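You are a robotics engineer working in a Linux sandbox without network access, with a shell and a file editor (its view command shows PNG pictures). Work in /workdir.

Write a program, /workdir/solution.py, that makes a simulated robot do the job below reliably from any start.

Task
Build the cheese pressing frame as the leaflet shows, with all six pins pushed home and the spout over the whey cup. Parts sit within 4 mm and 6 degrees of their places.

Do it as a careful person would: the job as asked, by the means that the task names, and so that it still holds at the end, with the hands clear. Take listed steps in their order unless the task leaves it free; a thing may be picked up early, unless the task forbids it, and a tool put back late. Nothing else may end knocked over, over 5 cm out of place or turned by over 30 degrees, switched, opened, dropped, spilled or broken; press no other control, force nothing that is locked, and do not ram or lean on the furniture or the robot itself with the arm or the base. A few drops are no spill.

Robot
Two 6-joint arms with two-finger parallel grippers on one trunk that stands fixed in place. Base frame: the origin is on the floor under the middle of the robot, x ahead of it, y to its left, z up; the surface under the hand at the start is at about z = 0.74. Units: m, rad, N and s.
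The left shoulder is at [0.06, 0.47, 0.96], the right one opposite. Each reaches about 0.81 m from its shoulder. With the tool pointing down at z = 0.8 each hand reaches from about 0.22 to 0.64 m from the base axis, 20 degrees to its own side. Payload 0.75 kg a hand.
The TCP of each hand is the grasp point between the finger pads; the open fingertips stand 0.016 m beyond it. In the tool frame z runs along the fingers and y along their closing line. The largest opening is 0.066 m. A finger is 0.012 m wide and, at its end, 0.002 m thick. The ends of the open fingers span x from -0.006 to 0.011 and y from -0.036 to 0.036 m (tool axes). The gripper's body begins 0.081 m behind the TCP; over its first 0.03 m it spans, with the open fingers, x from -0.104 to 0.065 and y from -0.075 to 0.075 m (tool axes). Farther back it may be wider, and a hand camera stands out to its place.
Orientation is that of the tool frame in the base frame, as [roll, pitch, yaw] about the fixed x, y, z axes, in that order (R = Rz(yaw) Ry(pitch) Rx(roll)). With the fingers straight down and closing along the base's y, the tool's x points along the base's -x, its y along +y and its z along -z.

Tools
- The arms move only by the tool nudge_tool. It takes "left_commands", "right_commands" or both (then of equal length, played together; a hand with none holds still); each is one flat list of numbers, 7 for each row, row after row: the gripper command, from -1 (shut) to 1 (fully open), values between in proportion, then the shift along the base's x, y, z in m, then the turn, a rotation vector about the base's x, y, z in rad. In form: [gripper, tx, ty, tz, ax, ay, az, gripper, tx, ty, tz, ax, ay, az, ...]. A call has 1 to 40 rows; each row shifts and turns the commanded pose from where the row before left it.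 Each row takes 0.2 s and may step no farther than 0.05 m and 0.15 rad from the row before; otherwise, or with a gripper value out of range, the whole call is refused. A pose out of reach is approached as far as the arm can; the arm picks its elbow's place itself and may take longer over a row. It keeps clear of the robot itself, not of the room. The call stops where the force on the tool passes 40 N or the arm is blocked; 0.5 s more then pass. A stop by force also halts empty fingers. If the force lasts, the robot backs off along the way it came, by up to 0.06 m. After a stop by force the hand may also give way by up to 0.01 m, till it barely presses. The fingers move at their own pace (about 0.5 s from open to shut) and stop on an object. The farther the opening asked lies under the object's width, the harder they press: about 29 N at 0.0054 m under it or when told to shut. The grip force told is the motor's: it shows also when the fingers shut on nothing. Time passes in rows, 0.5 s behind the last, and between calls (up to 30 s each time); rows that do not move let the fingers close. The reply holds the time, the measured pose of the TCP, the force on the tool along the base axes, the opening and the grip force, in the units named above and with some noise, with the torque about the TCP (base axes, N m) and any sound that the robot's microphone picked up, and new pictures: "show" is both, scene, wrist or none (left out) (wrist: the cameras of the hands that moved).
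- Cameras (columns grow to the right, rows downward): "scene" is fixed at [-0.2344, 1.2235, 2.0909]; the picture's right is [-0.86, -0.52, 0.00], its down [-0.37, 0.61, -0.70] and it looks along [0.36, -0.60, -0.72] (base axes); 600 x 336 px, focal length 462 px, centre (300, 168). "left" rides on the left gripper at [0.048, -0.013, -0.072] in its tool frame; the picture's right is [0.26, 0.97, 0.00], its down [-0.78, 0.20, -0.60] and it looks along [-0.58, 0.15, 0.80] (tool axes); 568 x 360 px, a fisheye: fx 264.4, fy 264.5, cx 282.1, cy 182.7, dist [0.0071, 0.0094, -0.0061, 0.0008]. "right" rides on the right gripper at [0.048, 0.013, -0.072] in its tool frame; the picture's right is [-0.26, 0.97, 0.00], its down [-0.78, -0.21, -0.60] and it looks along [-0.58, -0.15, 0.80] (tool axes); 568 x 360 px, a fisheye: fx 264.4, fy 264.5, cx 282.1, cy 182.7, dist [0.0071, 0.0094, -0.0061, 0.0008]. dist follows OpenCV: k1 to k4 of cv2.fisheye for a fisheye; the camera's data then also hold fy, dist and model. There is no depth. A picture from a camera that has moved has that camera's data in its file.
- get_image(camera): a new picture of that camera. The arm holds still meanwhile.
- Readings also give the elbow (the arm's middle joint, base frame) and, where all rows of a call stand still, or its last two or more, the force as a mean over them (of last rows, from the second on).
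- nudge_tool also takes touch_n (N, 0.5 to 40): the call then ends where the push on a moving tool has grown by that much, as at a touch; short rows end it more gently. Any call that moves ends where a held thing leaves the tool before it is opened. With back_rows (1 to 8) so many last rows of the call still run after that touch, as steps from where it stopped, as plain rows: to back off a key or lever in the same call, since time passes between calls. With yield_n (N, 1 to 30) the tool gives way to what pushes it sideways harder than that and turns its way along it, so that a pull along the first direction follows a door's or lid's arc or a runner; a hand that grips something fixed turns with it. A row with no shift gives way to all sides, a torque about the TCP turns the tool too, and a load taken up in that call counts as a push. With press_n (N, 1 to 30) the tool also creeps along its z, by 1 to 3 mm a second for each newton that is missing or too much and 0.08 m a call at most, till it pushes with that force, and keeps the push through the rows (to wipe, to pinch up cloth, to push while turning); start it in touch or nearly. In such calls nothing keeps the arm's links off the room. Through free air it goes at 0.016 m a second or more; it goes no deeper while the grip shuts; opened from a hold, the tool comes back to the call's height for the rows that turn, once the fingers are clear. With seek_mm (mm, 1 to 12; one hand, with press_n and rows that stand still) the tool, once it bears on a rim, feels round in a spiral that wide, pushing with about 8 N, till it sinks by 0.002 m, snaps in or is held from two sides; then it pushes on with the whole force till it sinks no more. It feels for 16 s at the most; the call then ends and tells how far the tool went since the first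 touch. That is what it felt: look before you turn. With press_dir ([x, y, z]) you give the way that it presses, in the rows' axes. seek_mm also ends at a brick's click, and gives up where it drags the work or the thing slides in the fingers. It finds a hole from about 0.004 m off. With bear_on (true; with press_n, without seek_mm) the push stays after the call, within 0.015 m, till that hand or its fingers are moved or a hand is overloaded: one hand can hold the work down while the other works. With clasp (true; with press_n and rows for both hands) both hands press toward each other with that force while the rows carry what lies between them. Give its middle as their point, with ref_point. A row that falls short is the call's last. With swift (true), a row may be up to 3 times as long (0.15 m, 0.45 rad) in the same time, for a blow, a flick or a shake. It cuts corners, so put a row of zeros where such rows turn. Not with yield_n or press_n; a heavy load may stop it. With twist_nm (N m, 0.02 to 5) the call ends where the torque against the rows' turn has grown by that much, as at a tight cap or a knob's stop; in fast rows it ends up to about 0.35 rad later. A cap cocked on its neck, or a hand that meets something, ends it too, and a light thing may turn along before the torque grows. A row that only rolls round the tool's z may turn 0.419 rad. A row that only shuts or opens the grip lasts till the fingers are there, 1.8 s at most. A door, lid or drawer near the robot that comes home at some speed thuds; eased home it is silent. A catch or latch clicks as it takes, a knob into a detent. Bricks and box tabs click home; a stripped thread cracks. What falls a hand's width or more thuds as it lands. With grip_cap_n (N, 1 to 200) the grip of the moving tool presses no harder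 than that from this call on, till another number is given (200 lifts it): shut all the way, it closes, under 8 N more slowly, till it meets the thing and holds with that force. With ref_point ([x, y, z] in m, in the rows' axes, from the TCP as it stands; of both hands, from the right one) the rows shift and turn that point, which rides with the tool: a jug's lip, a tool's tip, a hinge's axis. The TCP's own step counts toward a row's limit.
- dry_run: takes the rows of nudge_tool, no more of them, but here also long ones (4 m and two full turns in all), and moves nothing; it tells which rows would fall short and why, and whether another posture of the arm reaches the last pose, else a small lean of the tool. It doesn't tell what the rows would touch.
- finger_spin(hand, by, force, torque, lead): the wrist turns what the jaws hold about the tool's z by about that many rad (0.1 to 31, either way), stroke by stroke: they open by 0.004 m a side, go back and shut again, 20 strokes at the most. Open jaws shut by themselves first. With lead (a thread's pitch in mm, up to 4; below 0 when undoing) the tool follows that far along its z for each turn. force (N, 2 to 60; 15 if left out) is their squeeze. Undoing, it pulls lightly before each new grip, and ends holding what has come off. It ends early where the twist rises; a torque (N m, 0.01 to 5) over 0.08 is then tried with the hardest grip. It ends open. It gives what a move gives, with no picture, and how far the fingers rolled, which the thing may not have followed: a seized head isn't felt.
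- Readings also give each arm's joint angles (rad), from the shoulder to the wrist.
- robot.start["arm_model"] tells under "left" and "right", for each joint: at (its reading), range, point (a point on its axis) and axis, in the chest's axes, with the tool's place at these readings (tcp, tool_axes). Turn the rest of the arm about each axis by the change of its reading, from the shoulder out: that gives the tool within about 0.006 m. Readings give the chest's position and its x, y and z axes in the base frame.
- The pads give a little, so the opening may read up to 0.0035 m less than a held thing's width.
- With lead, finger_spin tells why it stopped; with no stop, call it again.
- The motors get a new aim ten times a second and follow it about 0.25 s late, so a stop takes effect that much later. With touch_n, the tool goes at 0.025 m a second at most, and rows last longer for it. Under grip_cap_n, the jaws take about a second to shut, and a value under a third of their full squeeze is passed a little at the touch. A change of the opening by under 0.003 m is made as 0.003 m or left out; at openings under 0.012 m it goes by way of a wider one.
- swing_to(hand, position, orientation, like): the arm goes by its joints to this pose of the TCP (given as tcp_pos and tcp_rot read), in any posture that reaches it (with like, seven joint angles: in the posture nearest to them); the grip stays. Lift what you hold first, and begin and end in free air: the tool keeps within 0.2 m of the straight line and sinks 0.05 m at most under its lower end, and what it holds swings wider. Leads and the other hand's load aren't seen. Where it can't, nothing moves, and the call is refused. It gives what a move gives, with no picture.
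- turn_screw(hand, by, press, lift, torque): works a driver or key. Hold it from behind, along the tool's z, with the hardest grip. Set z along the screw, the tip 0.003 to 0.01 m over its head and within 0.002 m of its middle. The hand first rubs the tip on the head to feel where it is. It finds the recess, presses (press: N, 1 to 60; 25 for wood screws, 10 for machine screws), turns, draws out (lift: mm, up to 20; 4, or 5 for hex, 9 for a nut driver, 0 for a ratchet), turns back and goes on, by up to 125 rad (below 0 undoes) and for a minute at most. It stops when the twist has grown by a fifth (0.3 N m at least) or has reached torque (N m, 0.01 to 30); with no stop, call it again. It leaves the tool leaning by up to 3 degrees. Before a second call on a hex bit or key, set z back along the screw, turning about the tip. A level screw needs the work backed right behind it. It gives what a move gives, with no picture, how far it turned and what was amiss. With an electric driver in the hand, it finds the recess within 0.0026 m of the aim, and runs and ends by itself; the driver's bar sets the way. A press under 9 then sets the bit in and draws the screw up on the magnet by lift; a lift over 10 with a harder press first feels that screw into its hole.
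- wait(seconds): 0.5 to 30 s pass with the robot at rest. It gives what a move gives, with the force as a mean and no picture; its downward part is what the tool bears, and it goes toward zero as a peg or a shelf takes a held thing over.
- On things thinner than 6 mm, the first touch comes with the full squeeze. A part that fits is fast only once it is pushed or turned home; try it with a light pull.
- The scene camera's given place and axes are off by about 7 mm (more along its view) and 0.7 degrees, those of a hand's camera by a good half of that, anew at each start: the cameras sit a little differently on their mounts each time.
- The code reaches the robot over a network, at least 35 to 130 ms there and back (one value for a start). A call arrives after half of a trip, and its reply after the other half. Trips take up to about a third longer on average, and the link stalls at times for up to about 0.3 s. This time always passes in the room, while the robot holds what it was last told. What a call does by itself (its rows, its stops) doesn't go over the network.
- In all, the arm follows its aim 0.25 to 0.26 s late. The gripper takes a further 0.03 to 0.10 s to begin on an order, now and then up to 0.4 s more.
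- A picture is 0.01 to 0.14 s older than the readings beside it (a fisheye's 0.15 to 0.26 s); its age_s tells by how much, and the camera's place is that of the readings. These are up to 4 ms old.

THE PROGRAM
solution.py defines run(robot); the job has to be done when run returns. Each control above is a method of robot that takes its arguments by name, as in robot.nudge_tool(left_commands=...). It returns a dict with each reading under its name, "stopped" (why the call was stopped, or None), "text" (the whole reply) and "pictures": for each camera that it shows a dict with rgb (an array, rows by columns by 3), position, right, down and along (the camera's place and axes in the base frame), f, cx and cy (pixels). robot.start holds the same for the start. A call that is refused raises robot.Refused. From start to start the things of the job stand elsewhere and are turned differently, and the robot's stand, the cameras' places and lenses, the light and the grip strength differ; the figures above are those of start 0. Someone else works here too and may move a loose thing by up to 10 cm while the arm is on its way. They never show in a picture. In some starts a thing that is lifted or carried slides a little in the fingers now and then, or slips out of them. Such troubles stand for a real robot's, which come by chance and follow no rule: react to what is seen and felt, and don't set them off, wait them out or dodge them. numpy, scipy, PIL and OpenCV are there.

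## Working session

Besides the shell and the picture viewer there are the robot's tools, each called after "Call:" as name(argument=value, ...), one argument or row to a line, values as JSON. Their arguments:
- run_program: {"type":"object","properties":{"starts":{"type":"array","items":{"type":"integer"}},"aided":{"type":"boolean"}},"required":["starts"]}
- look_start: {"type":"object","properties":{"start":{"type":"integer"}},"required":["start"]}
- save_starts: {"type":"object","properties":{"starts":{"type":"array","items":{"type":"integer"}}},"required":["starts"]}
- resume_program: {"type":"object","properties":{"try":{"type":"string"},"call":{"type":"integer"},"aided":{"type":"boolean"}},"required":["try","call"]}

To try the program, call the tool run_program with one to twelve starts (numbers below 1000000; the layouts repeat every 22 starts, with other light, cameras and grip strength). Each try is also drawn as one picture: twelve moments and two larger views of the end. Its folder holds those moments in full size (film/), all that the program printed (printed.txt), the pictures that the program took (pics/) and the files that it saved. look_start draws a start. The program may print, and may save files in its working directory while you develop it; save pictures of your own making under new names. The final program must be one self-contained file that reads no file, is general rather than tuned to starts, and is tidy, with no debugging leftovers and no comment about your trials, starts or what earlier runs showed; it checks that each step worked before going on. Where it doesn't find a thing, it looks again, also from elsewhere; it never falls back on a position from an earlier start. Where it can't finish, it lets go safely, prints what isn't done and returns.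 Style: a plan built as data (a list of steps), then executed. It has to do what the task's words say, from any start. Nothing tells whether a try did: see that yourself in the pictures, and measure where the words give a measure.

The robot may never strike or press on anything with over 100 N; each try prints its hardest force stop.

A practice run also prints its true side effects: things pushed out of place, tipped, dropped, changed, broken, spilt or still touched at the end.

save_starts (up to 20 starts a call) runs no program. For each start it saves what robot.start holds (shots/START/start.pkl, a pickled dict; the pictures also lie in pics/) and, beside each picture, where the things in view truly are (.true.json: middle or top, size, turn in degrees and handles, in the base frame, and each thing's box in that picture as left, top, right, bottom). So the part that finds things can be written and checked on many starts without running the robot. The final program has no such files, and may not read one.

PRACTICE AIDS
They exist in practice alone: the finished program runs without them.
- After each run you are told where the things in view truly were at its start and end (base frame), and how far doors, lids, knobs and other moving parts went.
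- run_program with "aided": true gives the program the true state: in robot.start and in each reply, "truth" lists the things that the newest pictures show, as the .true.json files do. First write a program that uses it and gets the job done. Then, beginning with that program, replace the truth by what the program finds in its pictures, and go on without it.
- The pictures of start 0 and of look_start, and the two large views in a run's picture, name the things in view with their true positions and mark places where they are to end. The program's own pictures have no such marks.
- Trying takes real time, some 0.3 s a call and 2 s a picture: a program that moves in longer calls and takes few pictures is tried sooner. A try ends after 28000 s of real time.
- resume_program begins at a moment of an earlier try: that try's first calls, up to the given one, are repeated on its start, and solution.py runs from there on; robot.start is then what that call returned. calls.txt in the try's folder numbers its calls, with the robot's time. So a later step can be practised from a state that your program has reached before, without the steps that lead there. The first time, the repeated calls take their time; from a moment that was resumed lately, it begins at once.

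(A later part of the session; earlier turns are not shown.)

```bash
cd /workdir && cat src/j_scene.py src/k_planner.py
```

```text
# ---------------------------------------------------------------- collisions and routes

def skin(shape, spacing):
    """Points about the spacing apart on the surface of a shape, its corners among them."""
    low, high = shape.skeleton.min(0), shape.skeleton.max(0)
    points = np.random.default_rng(0).uniform(low - 2 * MM, high + 2 * MM, (20000, 3))
    for _ in range(2):
        depth = shape.distance(points)
        slope = np.column_stack([shape.distance(points + 1e-5 * axis) - depth for axis in np.eye(3)])
        points = points - unit(slope) * depth[:, None]
    points = np.vstack([shape.skeleton, points[np.abs(shape.distance(points)) < 0.3 * MM]])
    chosen, apart = [], np.full(len(points), np.inf)
    while apart.max() > 0.75 * spacing:
        chosen.append(np.argmax(apart))
        apart = np.minimum(apart, np.linalg.norm(points - points[chosen[-1]], axis=1))
    return points[chosen]


@functools.cache
def part_skin(kind):
    return skin(SHAPES[kind], 12 * MM)


@functools.cache
def hand_skin():
    """Points on the hand with its fingers shut, the way each one moves as they open, and the room each one needs."""
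    tips = [(x, sign * y, 16) for x in (-1.6, 3.2, 8.1) for y in (0.01, 2.5) for sign in (1, -1)]
    fine, coarse, palm = skin(finger_shape(0.001), 6 * MM), skin(finger_shape(0.001), 13 * MM), skin(PALM, 22 * MM)
    fingers = np.vstack([fine[fine[:, 2] > -0.012], coarse[coarse[:, 2] <= -0.012]])
    fingers[:, 1] -= 0.5 * MM * np.sign(fingers[:, 1])
    fingers = np.vstack([np.array(tips) * MM, fingers])
    points = np.vstack([fingers, palm])
    opening = np.concatenate([np.sign(fingers[:, 1]) / 2, np.zeros(len(palm))])[:, None] * EY
    return points, opening, np.interp(-points[:, 2], [-0.012, 0.04, 0.08, 0.2], np.array([0.8, 3, 6, 12]) * MM)


def arm_bodies(belief, side):
    """One arm and its hand, as obstacles."""
    limb = belief.limbs[side]
    _, elbow, wrist = limb.chain.links(limb.joints + limb.offsets)
    links = Shape(20)
    links.tube(limb.chain.shoulder / MM, elbow[0] / MM, 60)
    links.tube(elbow[0] / MM, wrist[0] / MM, 48)
    return [Body(links, np.eye(4))] + belief.hand_bodies(side)


class Scene:
    """The obstacles for one arm, as the belief has them now."""

    FAR = 30 * MM

    def __init__(self, belief, side, without=(), alone=False, ghosts=()):
        self.belief, self.side, self.limb = belief, side, belief.limbs[side]
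        self.things = {thing: Body(thing.shape, belief.pose(thing)) for thing in belief.things
                       if not thing.lost and thing.holder != side and thing not in without}
        pillar = Shape(20)
        pillar.disc(-220, 40, 95)
        self.fixtures = [*belief.table.fixtures, *belief.table.beyond, *ghosts, Body(pillar, frame(self.limb.chain.shoulder))]
        self.other = [] if alone else arm_bodies(belief, other_side(side))

    def distances(self, points, bodies):
        """For rows of points the distance of each to the nearest body, if that is near."""
        flat = points.reshape(-1, 3)
        best, low, high = np.full(len(flat), 1.0), flat.min(0), flat.max(0)
        for body in bodies:
            centre, radius = carry(body.pose, body.shape.ball[0]), body.shape.ball[1] + 2.5 * self.FAR
            if (centre + radius < low).any() or (centre - radius > high).any():
                continue
            corners = carry(body.pose, body.shape.skeleton)
            start, end = corners.min(0) - 2.5 * self.FAR, corners.max(0) + 2.5 * self.FAR
            near = np.flatnonzero((flat[:, 2] < end[2]) & (flat[:, 1] > start[1]) & (flat[:, 1] < end[1])
                                  & (flat[:, 0] > start[0]) & (flat[:, 0] < end[0]))
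            if len(near):
                best[near] = np.minimum(best[near], body.shape.distance(carry(inverse(body.pose), flat[near])))
        return best.reshape(points.shape[:-1])

    def room(self, joints, gap, load=None, mates=()):
        """The room to spare, up to FAR, at true joint angles: from the table, and from everything else.

        The load is a kind of part and its pose in the tool's frame (one for all, or one for each row).
        It may touch its mates; the hand may not.
        """
        tools, elbows, wrists = self.limb.chain.links(joints)
        points, opening, needs = hand_skin()
        hand = points + opening * np.reshape(gap, (-1, 1, 1))
        hand = hand @ tools[:, :3, :3].transpose(0, 2, 1) + tools[:, None, :3, 3]
        fore = wrists[:, None] + np.linspace(0, 1, 8)[:, None] * (elbows - wrists)[:, None]
        bodies = list(self.things.values())
        points, needs = np.concatenate([hand, fore], 1), np.concatenate([needs, np.full(8, 55 * MM)])
        table = (points[..., 2] - TABLE - needs).min(1)
        rest = (self.distances(points, bodies + self.fixtures) - needs).min(1)
        if self.other:
            rest = np.minimum(rest, (self.distances(points[:, ::-2], self.other) - needs[::-2]).min(1) - 15 * MM)
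        if load:
            poses = tools @ load[1]
            points = part_skin(load[0]) @ poses[:, :3, :3].transpose(0, 2, 1) + poses[:, None, :3, 3]
            bodies = [body for thing, body in self.things.items() if thing not in mates]
            rest = np.minimum(rest, self.distances(points, bodies + self.fixtures + self.other).min(1))
            if not mates:
                table = np.minimum(table, points[..., 2].min(1) - TABLE)
        return np.minimum(table, self.FAR), np.minimum(rest, self.FAR)

    def route(self, goal, gap):
        """Waypoints (true joint angles) of a free way from where the arm is to the goal, or None."""
        chain, rng, held = self.limb.chain, self.belief.rng, self.belief.held(self.side)
        load = held and (held.kind, held.pose)
        ends = np.array([self.limb.joints + self.limb.offsets, goal])
        tools = chain.links(ends)[0]
        end_room = np.minimum(*self.room(ends, gap, load))
        upright = held and held.kind in ("cup", "dish", "mould")

        def free(joints):
            poses = chain.links(joints)[0]
            away = np.min([np.linalg.norm(poses[:, :3, 3] - tool[:3, 3], axis=1) + 0.1 * np.abs(joints - end).max(1)
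                           + 4 * (room - 2 * MM) for tool, end, room in zip(tools, ends, end_room)], axis=0)
            good = np.minimum(*self.room(joints, gap, load)) >= np.minimum(away / 4, 22 * MM)
            return good & ((poses @ held.pose)[:, 2, 2] > 0.85) if upright else good

        nodes, blocked, checked = ends, set(), set()
        for batch in range(5):
            count = 12 * batch
            share = rng.uniform(0, 1, (count, 1))
            drawn = ends[0] * share + ends[1] * (1 - share) + rng.normal(0, 0.08 * batch, (count, 6)) * (1, 1, 1, 0.7, 0.7, 1)
            drawn[:, 1] -= rng.uniform(0.1, 0.6, count)
            if batch == 1:
                raised = [shifted(tool, up * EZ + back * unit((chain.shoulder - tool[:3, 3]) * (1, 1, 0)))
                          for tool in tools for up in (0.04, 0.09, 0.16, 0.25) for back in (0, 0.08)]
                drawn = np.vstack([drawn, chain.solve(np.array(raised))])
            drawn = drawn[np.isfinite(chain.strain(drawn))]
            nodes = np.vstack([nodes, drawn[free(drawn)]]) if len(drawn) else nodes
            lengths = np.linalg.norm((nodes[:, None] - nodes) * (0.5, 0.5, 0.4, 0.15, 0.2, 0.12), axis=2)
            for _ in range(40):
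                costs = lengths + 0.03
                for i, j in blocked:
                    costs[i, j] = costs[j, i] = 0
                previous = dijkstra(costs, indices=1, return_predecessors=True)[1]
                if previous[0] < 0:
                    break
                path = [0]
                while path[-1] != 1:
                    path.append(previous[path[-1]])
                for i, j in zip(path, path[1:]):
                    if (i, j) not in checked and not free(np.linspace(nodes[i], nodes[j], int(lengths[i, j] / 0.014) + 2)).all():
                        blocked.add((i, j))
                        break
                    checked.add((i, j))
                else:
                    return nodes[path]
        return None


# ---------------------------------------------------------------- choosing arms, grips, spots and viewpoints

@dataclass
class Berth:
    """Where a part is taken or left: its pose there, the way out, how far that runs in its mates, and the mates."""
    pose: np.ndarray
    way: np.ndarray = field(default_factory=EZ.copy)
    depth: float = 0.0
    mates: tuple = ()


@dataclass
class Hold:
    """How an arm serves a berth: the grip, the symmetry that the part is turned by, and the opening of the jaws."""
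    cost: float
    side: str
    grip: Grip
    symmetry: np.ndarray
    gap: float


@dataclass
class Move:
    """The next move of a part: the hold that picks it up, and the spot for it if it cannot go straight to its seat."""
    cost: float
    thing: Thing
    pick: Hold
    spot: Berth = None


BACK_OFF = 60 * MM      # the open hand comes and goes this far along its fingers
STAND_OFF = 25 * MM     # a part is brought this near to its mates by a free route
RELAY_COST = 1.6


@functools.cache
def usable_grips(kind):
    """The grips in which the part stays clear of the palm. Those that hide its leading end from the camera cost more."""
    palm, grips = hand_skin()[0][~hand_skin()[1].any(1)], []
    for grip in GRIPS[kind][0]:
        if SHAPES[kind].distance(carry(grip.tool, palm)).min() > 5 * MM:
            end = carry(inverse(grip.tool), [0.04 * (kind == "pin"), 0, 0]) - (0.048, 0, -0.072)
            grips.append(replace(grip, cost=grip.cost + 0.5 * (end[0] > 0 and kind not in ("lever", "guide bar"))))
    return grips


def stations(tools, berth):
    """Tool poses on the way of the open hand to the part, and on the way of the part out of the berth."""
    backs, outs = np.array([0, 0.2, 0.5, 1]) * BACK_OFF, np.linspace(0, berth.depth + STAND_OFF, 4)[1:]
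    poses = np.repeat(tools[:, None], len(backs) + len(outs), 1)
    poses[:, :len(backs), :3, 3] -= backs[:, None] * tools[:, None, :3, 2]
    poses[:, len(backs):, :3, 3] += outs[:, None] * berth.way
    return poses, len(backs)


def strains(limb, tools):
    joints = limb.chain.solve(tools).reshape(tools.shape[:-2] + (6,))
    return limb.chain.strain(joints - limb.offsets), joints


def right_way_up(kind, pose):
    """The symmetries that leave a part, as it lies, with that side up for which its grips are made."""
    ups = (pose @ GRIPS[kind][1])[:, 2, :3] @ (-EY if KINDS[kind].resting[2, 1] else EZ)
    return GRIPS[kind][1][ups > ups.max() - 0.02]


def holds(scene, kind, berth, grips, taking):
    """The best hold for each of these grips that can serve the berth."""
    if not grips:
        return {}
    symmetries = GRIPS[kind][1] if berth.mates else right_way_up(kind, berth.pose)
    in_part = np.array([grip.tool for grip in grips])
    which, turned = (grid.ravel() for grid in np.indices((len(grips), len(symmetries))))
    poses, opened = stations(berth.pose @ symmetries[turned] @ in_part[which], berth)
    strain, joints = strains(scene.limb, poses)
    cost = strain.max(1)
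    if kind == "pin" and not berth.mates:
        cost += 2 * np.abs((berth.pose @ symmetries[turned])[:, 2, 1])
    keep = np.flatnonzero(cost < 2.5)
    if not len(keep):
        return {}
    which, turned, joints, cost = which[keep], turned[keep], joints[keep], cost[keep]
    widths = np.array([grips[k].width for k in which])

    def crowding(rows, gaps):
        table, rest = (room.reshape(rows.shape[:2]).min(1) for room in scene.room(rows.reshape(-1, 6), np.repeat(gaps, rows.shape[1])))
        return np.where((table > -0.8 * MM) & (rest > -1.2 * MM), 1.2 * np.clip(1 - rest / (8 * MM), 0, 2) ** 2, np.inf)

    cost = cost + crowding(joints[:, opened:], widths) / 2
    best = {}
    for spare, extra in ((20 * MM, 0.0), (11 * MM, 0.3), (6 * MM, 0.9)) if taking else ((8 * MM, 0.0),):
        gaps = np.clip(widths + spare, 13 * MM, MAX_GAP)
        total = cost + crowding(joints[:, :opened], gaps) + extra
        for k in np.flatnonzero(np.isfinite(total)):
            grip = grips[which[k]]
            if grip not in best or total[k] < best[grip].cost:
                best[grip] = Hold(total[k], scene.side, grip, symmetries[turned[k]], gaps[k])
    return best


def free_spots(belief, thing, count):
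    """Random poses in which the part would lie on the bare table clear of all others, and the room round each."""
    table, kind = belief.table, KINDS[thing.kind]
    free = table.top()
    for body in table.fixtures + [Body(other.shape, other.pose) for other in belief.things
                                  if other is not thing and not other.lost and not other.holder]:
        rows, columns = table.cells(carry(body.pose, body.shape.skeleton))
        cv2.fillConvexPoly(free, cv2.convexHull(np.column_stack([columns, rows]).astype(np.int32)), 0)
    room = cv2.distanceTransform(free, cv2.DIST_L2, 5) * table.CELL
    cells = table.grid[(room > 20 * MM) & (table.grid[..., 0] < 0.7)]
    poses = np.tile(np.eye(4), (count, 1, 1))
    poses[:, :3, :3], poses[:, :3, 3] = rz(belief.rng.uniform(-np.pi, np.pi, count)), cells[belief.rng.integers(len(cells), size=count)]
    poses = poses @ kind.resting
    room = room[table.cells(part_skin(kind.name)[:60] @ poses[:, :3, :3].transpose(0, 2, 1) + poses[:, None, :3, 3])].min(1)
    return poses[room > 11 * MM], room[room > 11 * MM]


def reach_costs(belief, kind, poses, others):
    """For each pose on the table a lower bound on the cost of serving it, with the holds at the move's other end."""
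    best = np.full(len(poses), np.inf)
    for side, other in others.items():
        grips = sorted(other, key=lambda grip: grip.cost + other[grip].cost)[:40]
        if grips:
            limb = belief.limbs[side]
            near = np.flatnonzero(np.linalg.norm((poses[:, :3, 3] - limb.chain.shoulder)[:, :2], axis=1) < 0.72)
            in_part = right_way_up(kind, poses[0])[::1 + (kind not in ("pin", "guide bar")), None] @ np.array([grip.tool for grip in grips])
            costs = strains(limb, poses[near, None, None] @ in_part)[0] + [grip.cost + other[grip].cost for grip in grips]
            best[near] = np.minimum(best[near], costs.min((1, 2), initial=np.inf))
    return best


def cheapest(first, second):
    """The cost of the best pair of holds with the same arm and grip, and the first of that pair."""
    pairs = [(grip.cost + hold.cost + second[side][grip].cost, hold)
             for side in first for grip, hold in first[side].items() if grip in second.get(side, ())]
    return min(pairs, key=lambda pair: pair[0], default=(np.inf, None))


class Planner:
    """Works out moves for one part, with some things thought away if asked."""

    def __init__(self, belief, thing, without=(), sides=SIDES, ghosts=()):
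        self.belief, self.thing, self.kind = belief, thing, thing.kind
        self.scenes = {side: Scene(belief, side, (thing, *without), True, ghosts) for side in sides}

    def serve(self, berth, taking, among=None):
        return {side: holds(scene, self.kind, berth, list(among.get(side, ())) if among else usable_grips(self.kind), taking)
                for side, scene in self.scenes.items()}

    def picks(self):
        if self.thing.holder:
            grip = replace(self.thing.grip, tool=inverse(self.thing.pose), cost=0.0)
            return {self.thing.holder: {grip: Hold(0.0, self.thing.holder, grip, np.eye(4), grip.width)}}
        return self.serve(Berth(self.thing.pose), True)

    def ease(self):
        """The cost of the easiest pick."""
        return min((grip.cost + hold.cost for picks in self.picks.values() for grip, hold in picks.items()), default=np.inf)

    def fittings(self, seat):
        return self.serve(seat, False, {side: [grip for grip in usable_grips(self.kind) if not grip.makeshift] for side in SIDES})

    def direct(self, fittings):
        cost, pick = cheapest(self.picks, fittings)
        return Move(cost, self.thing, pick)

    def relay(self, fittings=None, dislike=lambda places: 0):
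        """The best move to a spot on the table, from which the part can then be fitted (if fittings are given)."""
        poses, room = free_spots(self.belief, self.thing, 12000)
        best = Move(np.inf, self.thing, None)
        within = np.ones(len(poses), bool)
        for served in filter(None, (self.picks, fittings)):
            shoulders = np.reshape([self.belief.limbs[side].chain.shoulder[:2] for side in served if served[side]], (-1, 2))
            within &= (np.linalg.norm(poses[:, None, :2, 3] - shoulders, axis=2) < 0.7).any(1)
        poses, room = poses[within][:900], room[within][:900]
        if not len(poses):
            return best
        plain = RELAY_COST + 0.6 * np.clip(1 - room / (45 * MM), 0, 1) ** 2 + dislike(poses[:, :3, 3])
        bounds = plain + reach_costs(self.belief, self.kind, poses, self.picks)
        if fittings:
            bounds += reach_costs(self.belief, self.kind, poses, fittings)
        for tried, k in enumerate(np.argsort(bounds)[:40]):
            if bounds[k] + 0.03 * tried >= best.cost:
                break
            spot = Berth(poses[k])
            cost, pick = cheapest(self.picks, self.serve(spot, False, self.picks))
            if fittings and np.isfinite(cost):
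                cost += cheapest(self.serve(spot, True, fittings), fittings)[0]
            if cost + plain[k] < best.cost:
                best = Move(cost + plain[k], self.thing, pick, spot)
        return best


def viewpoints(belief, side, target, distance, lowest=60, tried=()):
    """Joint angles, best first, from which the camera sees a point clear of the fingers, from at least so many degrees up."""
    limb, scene = belief.limbs[side], Scene(belief, side)
    sight = unit(limb.mount[:3, :3] @ [0, -0.36, 1])
    yaw, pitch, roll, far = (grid.ravel() for grid in np.meshgrid(
        np.arange(-180, 180, 15) * DEG, np.arange(-70, 51, 10) * DEG, np.array([-20, 0, 20]) * DEG, [0.85, 1, 1.2]))
    tools = np.tile(np.eye(4), (len(yaw), 1, 1))
    tools[:, :3, :3] = rz(yaw) @ ry(pitch) @ rx(roll) @ DOWN
    rays = tools[:, :3, :3] @ sight
    eyes = target - rays * distance * far[:, None]
    tools[:, :3, 3] = eyes - tools[:, :3, :3] @ limb.mount[:3, 3]
    strain, joints = strains(limb, tools)
    cost = (strain + 0.2 * np.linalg.norm(joints - limb.joints, axis=1) + 1.5 * np.abs(np.log(far)) + 0.5 * np.abs(roll)
            + 4 * np.maximum(lowest * DEG - np.arcsin(-rays[:, 2]), 0))
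    for eye in tried:
        cost += 2 * np.exp(-np.linalg.norm(eyes - eye, axis=1) / (0.35 * distance))
    order = np.argsort(cost)[:200]
    order = order[np.isfinite(cost[order])]
    if not len(order):
        return []
    held = belief.held(side)
    room = np.minimum(*scene.room(joints[order], MAX_GAP, held and (held.kind, held.pose)))
    cost = np.where(room > 15 * MM, cost[order], np.inf)
    for body in list(scene.things.values()) + scene.fixtures + scene.other:
        into = inverse(body.pose)
        if body.shape.distance(carry(into, [target]))[0] > 12 * MM:
            cost += 2 * body.shape.hides(carry(into, target), carry(into, eyes[order]), 4 * MM)
    return [joints[order[k]] for k in np.argsort(cost)[:4] if np.isfinite(cost[k])]
```

```bash
cd /workdir && cat src/l_motion.py src/m_plan.py src/n_workshop.py
```

```text
# ---------------------------------------------------------------- moving a hand

class Setback(Exception):
    """Something has not gone as planned. The belief tells where things stand, and the step is planned anew."""


def backed(tool, by):
    return shifted(tool, -by * tool[:3, 2])


class Hand:
    """Moves one arm to true poses. Each joint trails its aim by some play, which the rows make up for."""

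    PLAY = np.array([3.3, 12.5, 8.0, 3.5, 4.5, 4.0]) * 1e-3
    STICK, REST = 1.2e-3, 1
    SUBSETS = np.array(list(itertools.product((0, 1), repeat=6)), bool)[1:]

    def __init__(self, robot, belief, side):
        self.robot, self.belief, self.side, self.limb = robot, belief, side, belief.limbs[side]
        self.aim, self.play = self.limb.joints.copy(), np.zeros(6)
        self.opening, self.parked = MAX_GAP, False

    def call(self, rows, **options):
        """Sends rows of steps, and takes in the readings."""
        order = 2 * self.opening / MAX_GAP - 1
        commands = [float(value) for row in rows for value in (order, *row)]
        reply = self.robot.nudge_tool(**{self.side + "_commands": commands}, **options)
        self.belief.read(reply)
        self.parked = False
        if reply["stopped"]:
            self.aim, self.play = self.limb.joints.copy(), np.zeros(6)
        return reply

    def follow(self, path, bearing=False):
        """Runs through rows of joint readings. Unless the hand bears on something, no joint is left under strain."""
        limb, rows, run = self.limb, [], np.zeros(6)
        at, pose = limb.joints, limb.chain.pose(self.aim)
        for joints in path:
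            change = np.where(np.abs(joints - at) > 0.4e-3, joints - at, 0)
            play = np.where(change == 0, self.play, np.sign(change) * self.PLAY)
            run = np.where(run * change < 0, 0, run) + change
            at, self.aim, self.play = at + change, self.aim + change + play - self.play, play
            last, pose = pose, limb.chain.pose(self.aim)
            step = step_to(last, pose)
            count = int(max(np.linalg.norm(step[:3]) / 0.048, np.linalg.norm(step[3:]) / 0.145)) + 1
            rows += [step / count] * count
        rows += [np.zeros(6)] * self.REST
        for first in range(0, len(rows), 40):
            stopped = self.call(rows[first:first + 40])["stopped"]
            if stopped:
                raise Setback(f"the {self.side} arm was stopped: {stopped}")
        short = at - limb.joints
        if bearing:
            self.play = self.play + short
        else:
            moved = (run - short) * np.sign(run) > self.STICK
            self.play = np.where(moved, self.play, np.clip(self.play + short, -self.PLAY - self.STICK, self.PLAY + self.STICK))

    def joints_for(self, tools):
        """The readings at which the tool would be at these true poses."""
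        limb = self.limb
        return limb.joints + limb.chain.solve(tools) - limb.chain.solve(limb.tool())

    def travel(self, goal):
        """Goes to true joint angles by a free route."""
        limb = self.limb
        corners = Scene(self.belief, self.side).route(goal, limb.gap)
        if corners is None:
            raise Setback(f"the {self.side} arm has no free route")
        path = []
        for start, end in zip(corners, corners[1:]):
            span = np.linalg.norm((end - start) * (0.55, 0.55, 0.45, 0.2, 0.25, 0.2))
            shares = np.linspace(0, 1, int(span / 0.026) + 3)[1:, None]
            shares = 0.5 * shares + 0.25 * (1 - np.cos(np.pi * shares))
            path += [*(start + shares * (end - start)), end]
        self.follow(np.array(path) - limb.offsets)

    def travel_to(self, tool):
        self.travel(self.limb.chain.solve(tool)[0])

    def glide(self, goal, stride=5 * MM, bearing=False):
        """Goes straight to a true pose."""
        start = self.limb.tool()
        step = step_to(start, goal)
        count = int(max(np.linalg.norm(step[:3]), 0.2 * np.linalg.norm(step[3:])) / stride) + 1
        path = self.joints_for(np.array([nudged(start, step * share) for share in np.arange(1, count + 1) / count]))
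        if not np.isfinite(self.limb.chain.strain(path, 0.025)).all():
            raise Setback(f"the {self.side} arm cannot reach")
        self.follow([self.limb.joints + np.clip(path[0] - self.limb.joints, -0.5e-3, 0.5e-3), *path], bearing)

    def settle(self, goal, point, tolerance, tries=5):
        """Corrects the pose till its miss at a point is within a tolerance (a covariance), using the joints that help most."""
        limb, weights = self.limb, np.linalg.cholesky(np.linalg.inv(tolerance)).T
        for attempt in range(tries + 1):
            tool = limb.tool()
            scale = weights @ leverage(tool[:3, 3], point)
            miss = scale @ step_to(tool, goal)
            if miss @ miss < 1 or attempt == tries:
                return np.linalg.norm(miss)
            jacobian, plans = scale @ limb.chain.jacobian(limb.joints + limb.offsets), []
            for used in self.SUBSETS:
                columns = jacobian * used
                change = np.linalg.solve(columns.T @ columns + 300 * np.eye(6), columns.T @ miss)
                slack = np.abs(np.sign(change) * self.PLAY - self.play)
                noise = np.hypot(0.5 * self.STICK, 0.1 * slack) * np.linalg.norm(columns, axis=0)
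                plans.append((((miss - columns @ change) ** 2).sum() + noise @ noise, change))
            self.follow([limb.joints + min(plans, key=lambda plan: plan[0])[1]])

    def jaws(self, opening, **options):
        self.opening = opening
        self.call([np.zeros(6)] * 3, **options)

    def park(self):
        if not self.parked:
            self.travel_to(frame([0.28, -0.5 * self.limb.chain.sign, 1.02], DOWN))
            self.parked = True


# ---------------------------------------------------------------- the leaflet's steps

@dataclass
class Mouth:
    """An opening of a mate and the point of the part that goes into it, each in its own frame, and how deep (all in mm)."""
    mate: str
    at: tuple
    tip: tuple
    depth: float


@dataclass
class Step:
    """Fits a kind of part, from then on known by its name, into one or two mouths (the outer one first)."""
    name: str
    kind: str
    mouths: tuple
    way: tuple = (0, 0, 1)


def seat_step(kind, *mouths):
    return Step(kind, kind, mouths)


def pin_step(name, mate, hole):
    return Step(name, "pin", (Mouth(mate, hole, (40, 0, 0), 40),), (-1, 0, 0))


FOOT = (0, 0, 0)
PLAN = [
    seat_step("short post", Mouth("base", (0, -85, 54.8), FOOT, 36.4)),
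    seat_step("tall post", Mouth("base", (0, 85, 54.8), FOOT, 36.4)),
    pin_step("right socket pin", "base", (-16.5, -85, 40)),
    pin_step("left socket pin", "base", (-16.5, 85, 40)),
    seat_step("cup", Mouth("base", (-96.7, 0, 6.5), FOOT, 5.5)),
    seat_step("dish", Mouth("base", (0, 0, 24), FOOT, 5.6)),
    seat_step("mould", Mouth("dish", (0, 0, 8.2), FOOT, 4.2)),
    seat_step("follower", Mouth("mould", (0, 0, 59.9), FOOT, 18)),
    seat_step("guide bar", Mouth("tall post", (0, 0, 194.6), (0, 85, 0.2), 79.8), Mouth("short post", (0, 0, 154.8), (0, -85, 0.2), 40)),
    pin_step("right bar pin", "short post", (-10.6, 0, 142.2)),
    pin_step("left bar pin", "tall post", (-10.6, 0, 142.2)),
    seat_step("plunger", Mouth("guide bar", (0, 0, 17.6), FOOT, 56.3)),
    seat_step("lever", Mouth("plunger", (0, 0, 118.8), FOOT, 25.6), Mouth("tall post", (0, 0, 194.6), (0, 85, 0), 24.8)),
    pin_step("pivot pin", "tall post", (-10.6, 0, 180.6)),
    pin_step("plunger pin", "plunger", (-9.7, 0, 104)),
    seat_step("peg", Mouth("lever", (0, -150.2, 20.6), FOOT, 15.2)),
    seat_step("large weight", Mouth("peg", (0, 0, 80.5), FOOT, 61.5)),
    seat_step("middling weight", Mouth("peg", (0, 0, 80.5), FOOT, 45.5)),
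    seat_step("small weight", Mouth("peg", (0, 0, 80.5), FOOT, 29.5)),
]


def seat_of(step, poses, mates=()):
    """The berth of a step's part, given the poses of the parts before it by name."""
    rotation = poses[step.mouths[0].mate if len(step.mouths) == 1 else "base"][:3, :3]
    way = np.array(step.way, float)
    ends = np.array([carry(poses[mouth.mate], (mouth.at - way * mouth.depth) * MM) for mouth in step.mouths])
    tips = np.array([mouth.tip for mouth in step.mouths]) * MM
    if len(ends) > 1:
        rotation = turn(np.cross(unit(rotation @ (tips[1] - tips[0])), unit(ends[1] - ends[0]))) @ rotation
    return Berth(frame(ends.mean(0) - rotation @ tips.mean(0), rotation), rotation @ way, step.mouths[0].depth * MM, mates)


# ---------------------------------------------------------------- looking round

class Hopeless(Exception):
    """The job cannot be finished."""


class Lookout:
    """Takes pictures and keeps the belief up with them."""

    BASE_GUESSES = [(0.42, 0.1), (0.42, -0.03), (0.42, 0.22), (0.54, 0.1), (0.33, 0.1), (0.5, -0.15), (0.5, 0.3)]
    SWEEP = {"left": [(0.6, 0.17), (0.64, 0.42), (0.48, 0.56), (0.3, 0.52), (0.4, 0.34), (0.27, 0.17)],
             "right": [(0.58, -0.1), (0.66, -0.33), (0.52, -0.48), (0.3, -0.46), (0.42, -0.27), (0.28, -0.13)]}

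    def __init__(self, robot):
        self.robot, self.belief = robot, Belief(robot.start)
        self.hands = {side: Hand(robot, self.belief, side) for side in SIDES}

    def use(self, side):
        """This hand, with the other one out of its way unless that holds something."""
        if not self.belief.held(other_side(side)):
            self.hands[other_side(side)].park()
        return self.hands[side]

    def look(self, side, lax=False):
        """Takes a picture, and returns for each known thing whether it showed (None if it was out of sight)."""
        belief, limb = self.belief, self.belief.limbs[side]
        shot = Shot(belief, side, self.robot.get_image(camera=side)["pictures"][side])
        if limb.anchors < 3 and limb.gap > 0.9 * MAX_GAP:
            shot.calibrate()
        if limb.anchors < 2:
            bases = belief.of_kind("base")
            shot.discover(["base"], 0.5)
            limb.anchors += bool(shot.track(bases[0]) if bases else belief.of_kind("base"))
            if limb.anchors < 2:
                return {}
        limb.anchors += 1
        seen = shot.track_all()
        for thing, shown in seen.items():
            if shown is False and not (thing.fitted or thing.holder or thing.kind in FIXED) and shot.well_placed(thing.pose, thing.shape):
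                thing.lost = True
        shot.map_table()
        shot.discover(KINDS, *((0.58, 0.7) if lax else ()))
        belief.lay_pins()
        return seen

    def inspect(self, side, target, distance, lowest=60, tried=None, lax=False):
        """Looks at a point, from a new direction if eyes that were tried are listed. Returns None if it cannot."""
        hand = self.use(side)
        for joints in viewpoints(self.belief, side, target, distance, lowest, tried or ()):
            try:
                hand.travel(joints)
            except Setback:
                continue
            if hand.opening < MAX_GAP and not self.belief.held(side):
                hand.jaws(MAX_GAP)
            if tried is not None:
                tried.append(self.belief.camera(side)[:3, 3])
            return self.look(side, lax)
        return None

    def nearer(self, point):
        """The side whose arm is free and nearer to a point."""
        return min(SIDES, key=lambda side: np.linalg.norm(self.belief.limbs[side].chain.shoulder - point) + bool(self.belief.held(side)))

    def survey(self):
        """Ties each arm to the base plate, and sweeps the table with it."""
        belief = self.belief
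        for side in SIDES:
            tried = []
            for guess in self.BASE_GUESSES:
                bases = belief.of_kind("base")
                self.inspect(side, carry(bases[0].pose, [-0.02, 0, 0.02]) if bases else np.array([*guess, TABLE]), 0.36, 65, tried)
                if belief.limbs[side].anchors >= 2:
                    break
            else:
                raise Hopeless("the base plate is not to be seen")
            for place in self.SWEEP[side]:
                self.inspect(side, np.array([*place, TABLE]), 0.34, 68)
        belief.table.mark_edge()
        self.follow_hints()
        for kind in KINDS:
            self.find(kind)

    def follow_hints(self, lax=False):
        """Looks closer at what earlier pictures seemed to show of the missing things."""
        belief, tried = self.belief, []
        for _ in range(10):
            belief.hints = [hint for hint in belief.hints if belief.missing(hint.kind.name) and not belief.occupied(hint.kind.name, hint.pose)]
            if not belief.hints:
                return
            hint = max(belief.hints, key=lambda hint: hint.merit)
            belief.hints.remove(hint)
            centre, radius = carry(hint.pose, hint.kind.shape.ball[0]), hint.kind.shape.ball[1]
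            self.inspect(self.nearer(centre), centre, 0.2 + radius, 65, tried, lax)

    def find(self, kind):
        """Searches for the missing things of a kind: round where they were, then all over the table. Tells if it has all."""
        belief, tried = self.belief, []
        places = [thing.pose[:2, 3] + shift for shift in ((0, 0), (0.07, 0), (-0.07, 0), (0, 0.08), (0, -0.08))
                  for thing in belief.things if thing.kind == kind and thing.lost]
        places += [place + belief.rng.uniform(-0.06, 0.06, 2) for _ in range(2) for side in SIDES for place in self.SWEEP[side]]
        for count, place in enumerate(places):
            if not belief.missing(kind):
                break
            target = np.array([*place, TABLE])
            self.inspect(self.nearer(target), target, 0.3, 68, tried, count > 12)
            self.follow_hints(count > 12)
        return not belief.missing(kind)


# ---------------------------------------------------------------- handling parts

class Workshop(Lookout):
    """The skills that take a part, set it down and fit it."""

    SQUEEZE = {"cup": 14}

    def __init__(self, robot):
        super().__init__(robot)
        self.parts = {}

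    def seat(self, step):
        return seat_of(step, {name: self.belief.pose(thing) for name, thing in self.parts.items()}, tuple(self.parts.values()))

    def sight(self, side, thing):
        """Looks at a loose thing, which has to be about where it was thought to be."""
        before = thing.pose
        self.belief.loosen(thing, spread([0.7 * MM, 0.7 * MM, 0.2 * MM], [0.2 * DEG, 0.2 * DEG, 1 * DEG]))
        shown = self.look(side).get(thing)
        moved = np.linalg.norm(carry(thing.pose, thing.shape.sections) - carry(before, thing.shape.sections), axis=1).max()
        if shown is False or moved > 8 * MM:
            raise Setback(f"the {thing.kind} is not where it was")
        return shown

    def check_grip(self, thing):
        """Makes sure that the jaws still hold the thing."""
        gap = self.belief.limbs[thing.holder].gap
        if not thing.grip.width - 4.5 * MM < gap < thing.grip.width + (7 if thing.grip.makeshift else 3) * MM:
            raise Setback(f"the jaws stand at {gap / MM:.1f} mm on the {thing.kind}")

    def take(self, thing, pick):
        belief, hand, grip = self.belief, self.use(pick.side), pick.grip

        def grasp():
            return thing.pose @ pick.symmetry @ grip.tool

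        hand.travel_to(backed(grasp(), BACK_OFF))
        roomy = Scene(belief, hand.side).room(hand.limb.joints + hand.limb.offsets, MAX_GAP)[1] > 3 * MM
        if roomy and hand.opening < MAX_GAP:
            hand.jaws(MAX_GAP)
        shown = self.sight(hand.side, thing)
        hand.jaws(pick.gap)
        hand.glide(backed(grasp(), 22 * MM))
        if not (self.sight(hand.side, thing) or shown):
            thing.lost = True
            raise Setback(f"the {thing.kind} does not show")
        for back, loose in ((10 * MM, 1.0), (0, 0.8)):
            goal = backed(grasp(), back)
            hand.glide(goal)
            miss = hand.settle(goal, carry(goal, grip.pad), spread(np.array([1.2, loose, 1.2 * loose]) * MM, 1.2 * DEG, goal[:3, :3]), 3)
        hand.jaws(0.0, grip_cap_n=self.SQUEEZE.get(thing.kind, 200))
        hand.jaws(0.0)
        thing.pose = thing.pose @ pick.symmetry
        belief.attach(thing, hand.side, grip)
        self.check_grip(thing)
        hand.glide(shifted(hand.limb.tool(), STAND_OFF * EZ))
        self.check_grip(thing)
        self.watch(thing)

    def watch(self, thing, slip=1.0):
        """Looks how a part sits in the fingers now."""
        axes = self.belief.limbs[thing.holder].tool()[:3, :3]
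        back = leverage(carry(self.belief.limbs[thing.holder].tool(), thing.grip.pad), self.belief.pose(thing)[:3, 3])
        self.belief.loosen(thing, back @ spread(np.array([1, 0.15, 1]) * slip * MM, np.array([0.3, 2, 0.3]) * slip * DEG, axes) @ back.T)
        return self.look(thing.holder).get(thing)

    def tool_for(self, thing, pose):
        return pose @ inverse(thing.pose)

    def bring(self, thing, berth):
        """Carries a held part to where it stands off from a berth. Returns the hold."""
        hand = self.use(thing.holder)
        grip = replace(thing.grip, tool=inverse(thing.pose))
        hold = holds(Scene(self.belief, hand.side, alone=True), thing.kind, berth, [grip], False).get(grip)
        if hold is None:
            raise Setback(f"the {thing.kind} cannot be placed as it is held")
        thing.pose = thing.pose @ inverse(hold.symmetry)
        hand.travel_to(self.tool_for(thing, shifted(berth.pose, (berth.depth + STAND_OFF) * berth.way)))
        self.check_grip(thing)
        self.watch(thing, 2.0)
        return hold

    def let_go(self, thing, gap, cov):
        hand = self.hands[thing.holder]
        self.belief.detach(thing, cov)
        hand.jaws(gap)
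        hand.glide(backed(hand.limb.tool(), BACK_OFF))
        return hand

    def put(self, thing, spot):
        """Sets a held part down on the table."""
        hand = self.hands[thing.holder]
        hold = self.bring(thing, spot)
        goal = self.tool_for(thing, shifted(spot.pose, 5 * MM * EZ))
        hand.glide(goal)
        hand.settle(goal, spot.pose[:3, 3], spread(np.array([3, 3, 1]) * MM, np.array([0.7, 0.7, 3]) * DEG), 3)
        hand.glide(shifted(hand.limb.tool(), (spot.pose[2, 3] - self.belief.pose(thing)[2, 3] - 1.5 * MM) * EZ), 2 * MM, True)
        self.let_go(thing, hold.gap, KINDS[thing.kind].doubt(2 * MM) + spread(1 * MM, 1 * DEG))
        self.look(hand.side)

    def miss(self, thing, step, mouth):
        """How far a part's tip is from the axis of a mouth, and how far it stands out from its seat."""
        seat, tip = self.seat(step), np.array(mouth.tip) * MM
        offset = carry(self.belief.pose(thing), tip) - carry(seat.pose, tip)
        return np.linalg.norm(np.cross(offset, seat.way)), offset @ seat.way

    def line_up(self, thing, step, mouth, height, tries=5):
        hand, seat = self.hands[thing.holder], self.seat(step)
        pose = shifted(seat.pose, height * seat.way)
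        goal, axes = self.tool_for(thing, pose), np.column_stack([*across(seat.way), seat.way])
        if np.linalg.norm(step_to(hand.limb.tool(), goal)[:3]) > 2.5 * MM:
            hand.glide(goal, 3 * MM)
        spin = 5 if len(GRIPS[thing.kind][1]) > 2 else 0.8
        tolerance = spread(np.array([0.35, 0.35, 1.5]) * MM, np.array([0.6, 0.6, spin]) * DEG, axes)
        return hand.settle(goal, carry(pose, np.array(mouth.tip) * MM), tolerance, tries)

    def push(self, thing, step, mouth, height):
        """Moves the part along its way, and returns by how much it falls short."""
        seat = self.seat(step)
        self.hands[thing.holder].glide(self.tool_for(thing, shifted(seat.pose, height * seat.way)), 2.5 * MM, True)
        return self.miss(thing, step, mouth)[1] - height

    def fit(self, thing, step):
        belief, hand = self.belief, self.hands[thing.holder]
        hold = self.bring(thing, self.seat(step))
        for mouth in step.mouths:
            depth = mouth.depth * MM
            if self.miss(thing, step, mouth)[1] > depth + 12 * MM:
                self.line_up(thing, step, mouth, depth + 10 * MM, 1)
            for attempt in range(5):
                self.line_up(thing, step, mouth, depth + 4 * MM, 2)
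                self.watch(thing, 0.5)
                self.line_up(thing, step, mouth, depth + 2 * MM)
                if self.push(thing, step, mouth, depth - 7 * MM) < 4 * MM or depth < 8 * MM:
                    break
            else:
                raise Setback(f"the {thing.kind} does not go in")
        while (height := self.miss(thing, step, mouth)[1]) > 1.5 * MM:
            if self.push(thing, step, mouth, height - 14 * MM if height > 10 * MM else -5 * MM) > 12 * MM or height < 10 * MM:
                break
        self.watch(thing, 0.5)
        self.push(thing, step, mouth, max(self.miss(thing, step, mouth)[1], 0))
        self.let_go(thing, hold.gap, spread(1.5 * MM, 1.5 * DEG))
        thing.fitted = True
        self.parts[step.name] = thing
        self.look(hand.side)
        print(step.name, np.round(np.array(self.miss(thing, step, mouth)) / MM, 1))

    def next_move(self, step):
        belief, seat = self.belief, self.seat(step)
        planners = [Planner(belief, thing) for thing in belief.of_kind(step.kind) if not thing.fitted]
        fittings = planners[0].fittings(seat)
        move = min((planner.direct(fittings) for planner in planners), key=lambda move: move.cost)
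        if move.cost > RELAY_COST + 0.8:
            planner = min(planners, key=lambda planner: planner.ease())
            move = min(move, planner.relay(fittings), key=lambda move: move.cost)
        if move.pick is None:
            raise Hopeless(f"there is no way to bring the {step.kind}")
        return move

    def do(self, step):
        while step.name not in self.parts:
            move = self.next_move(step)
            self.take(move.thing, move.pick)
            if move.spot:
                self.put(move.thing, move.spot)
            else:
                self.fit(move.thing, step)

    def prepare(self):
        self.survey()
        self.parts["base"] = self.belief.of_kind("base")[0]


def run(robot):
    shop = Workshop(robot)
    shop.prepare()
    for step in PLAN:
        shop.do(step)
```

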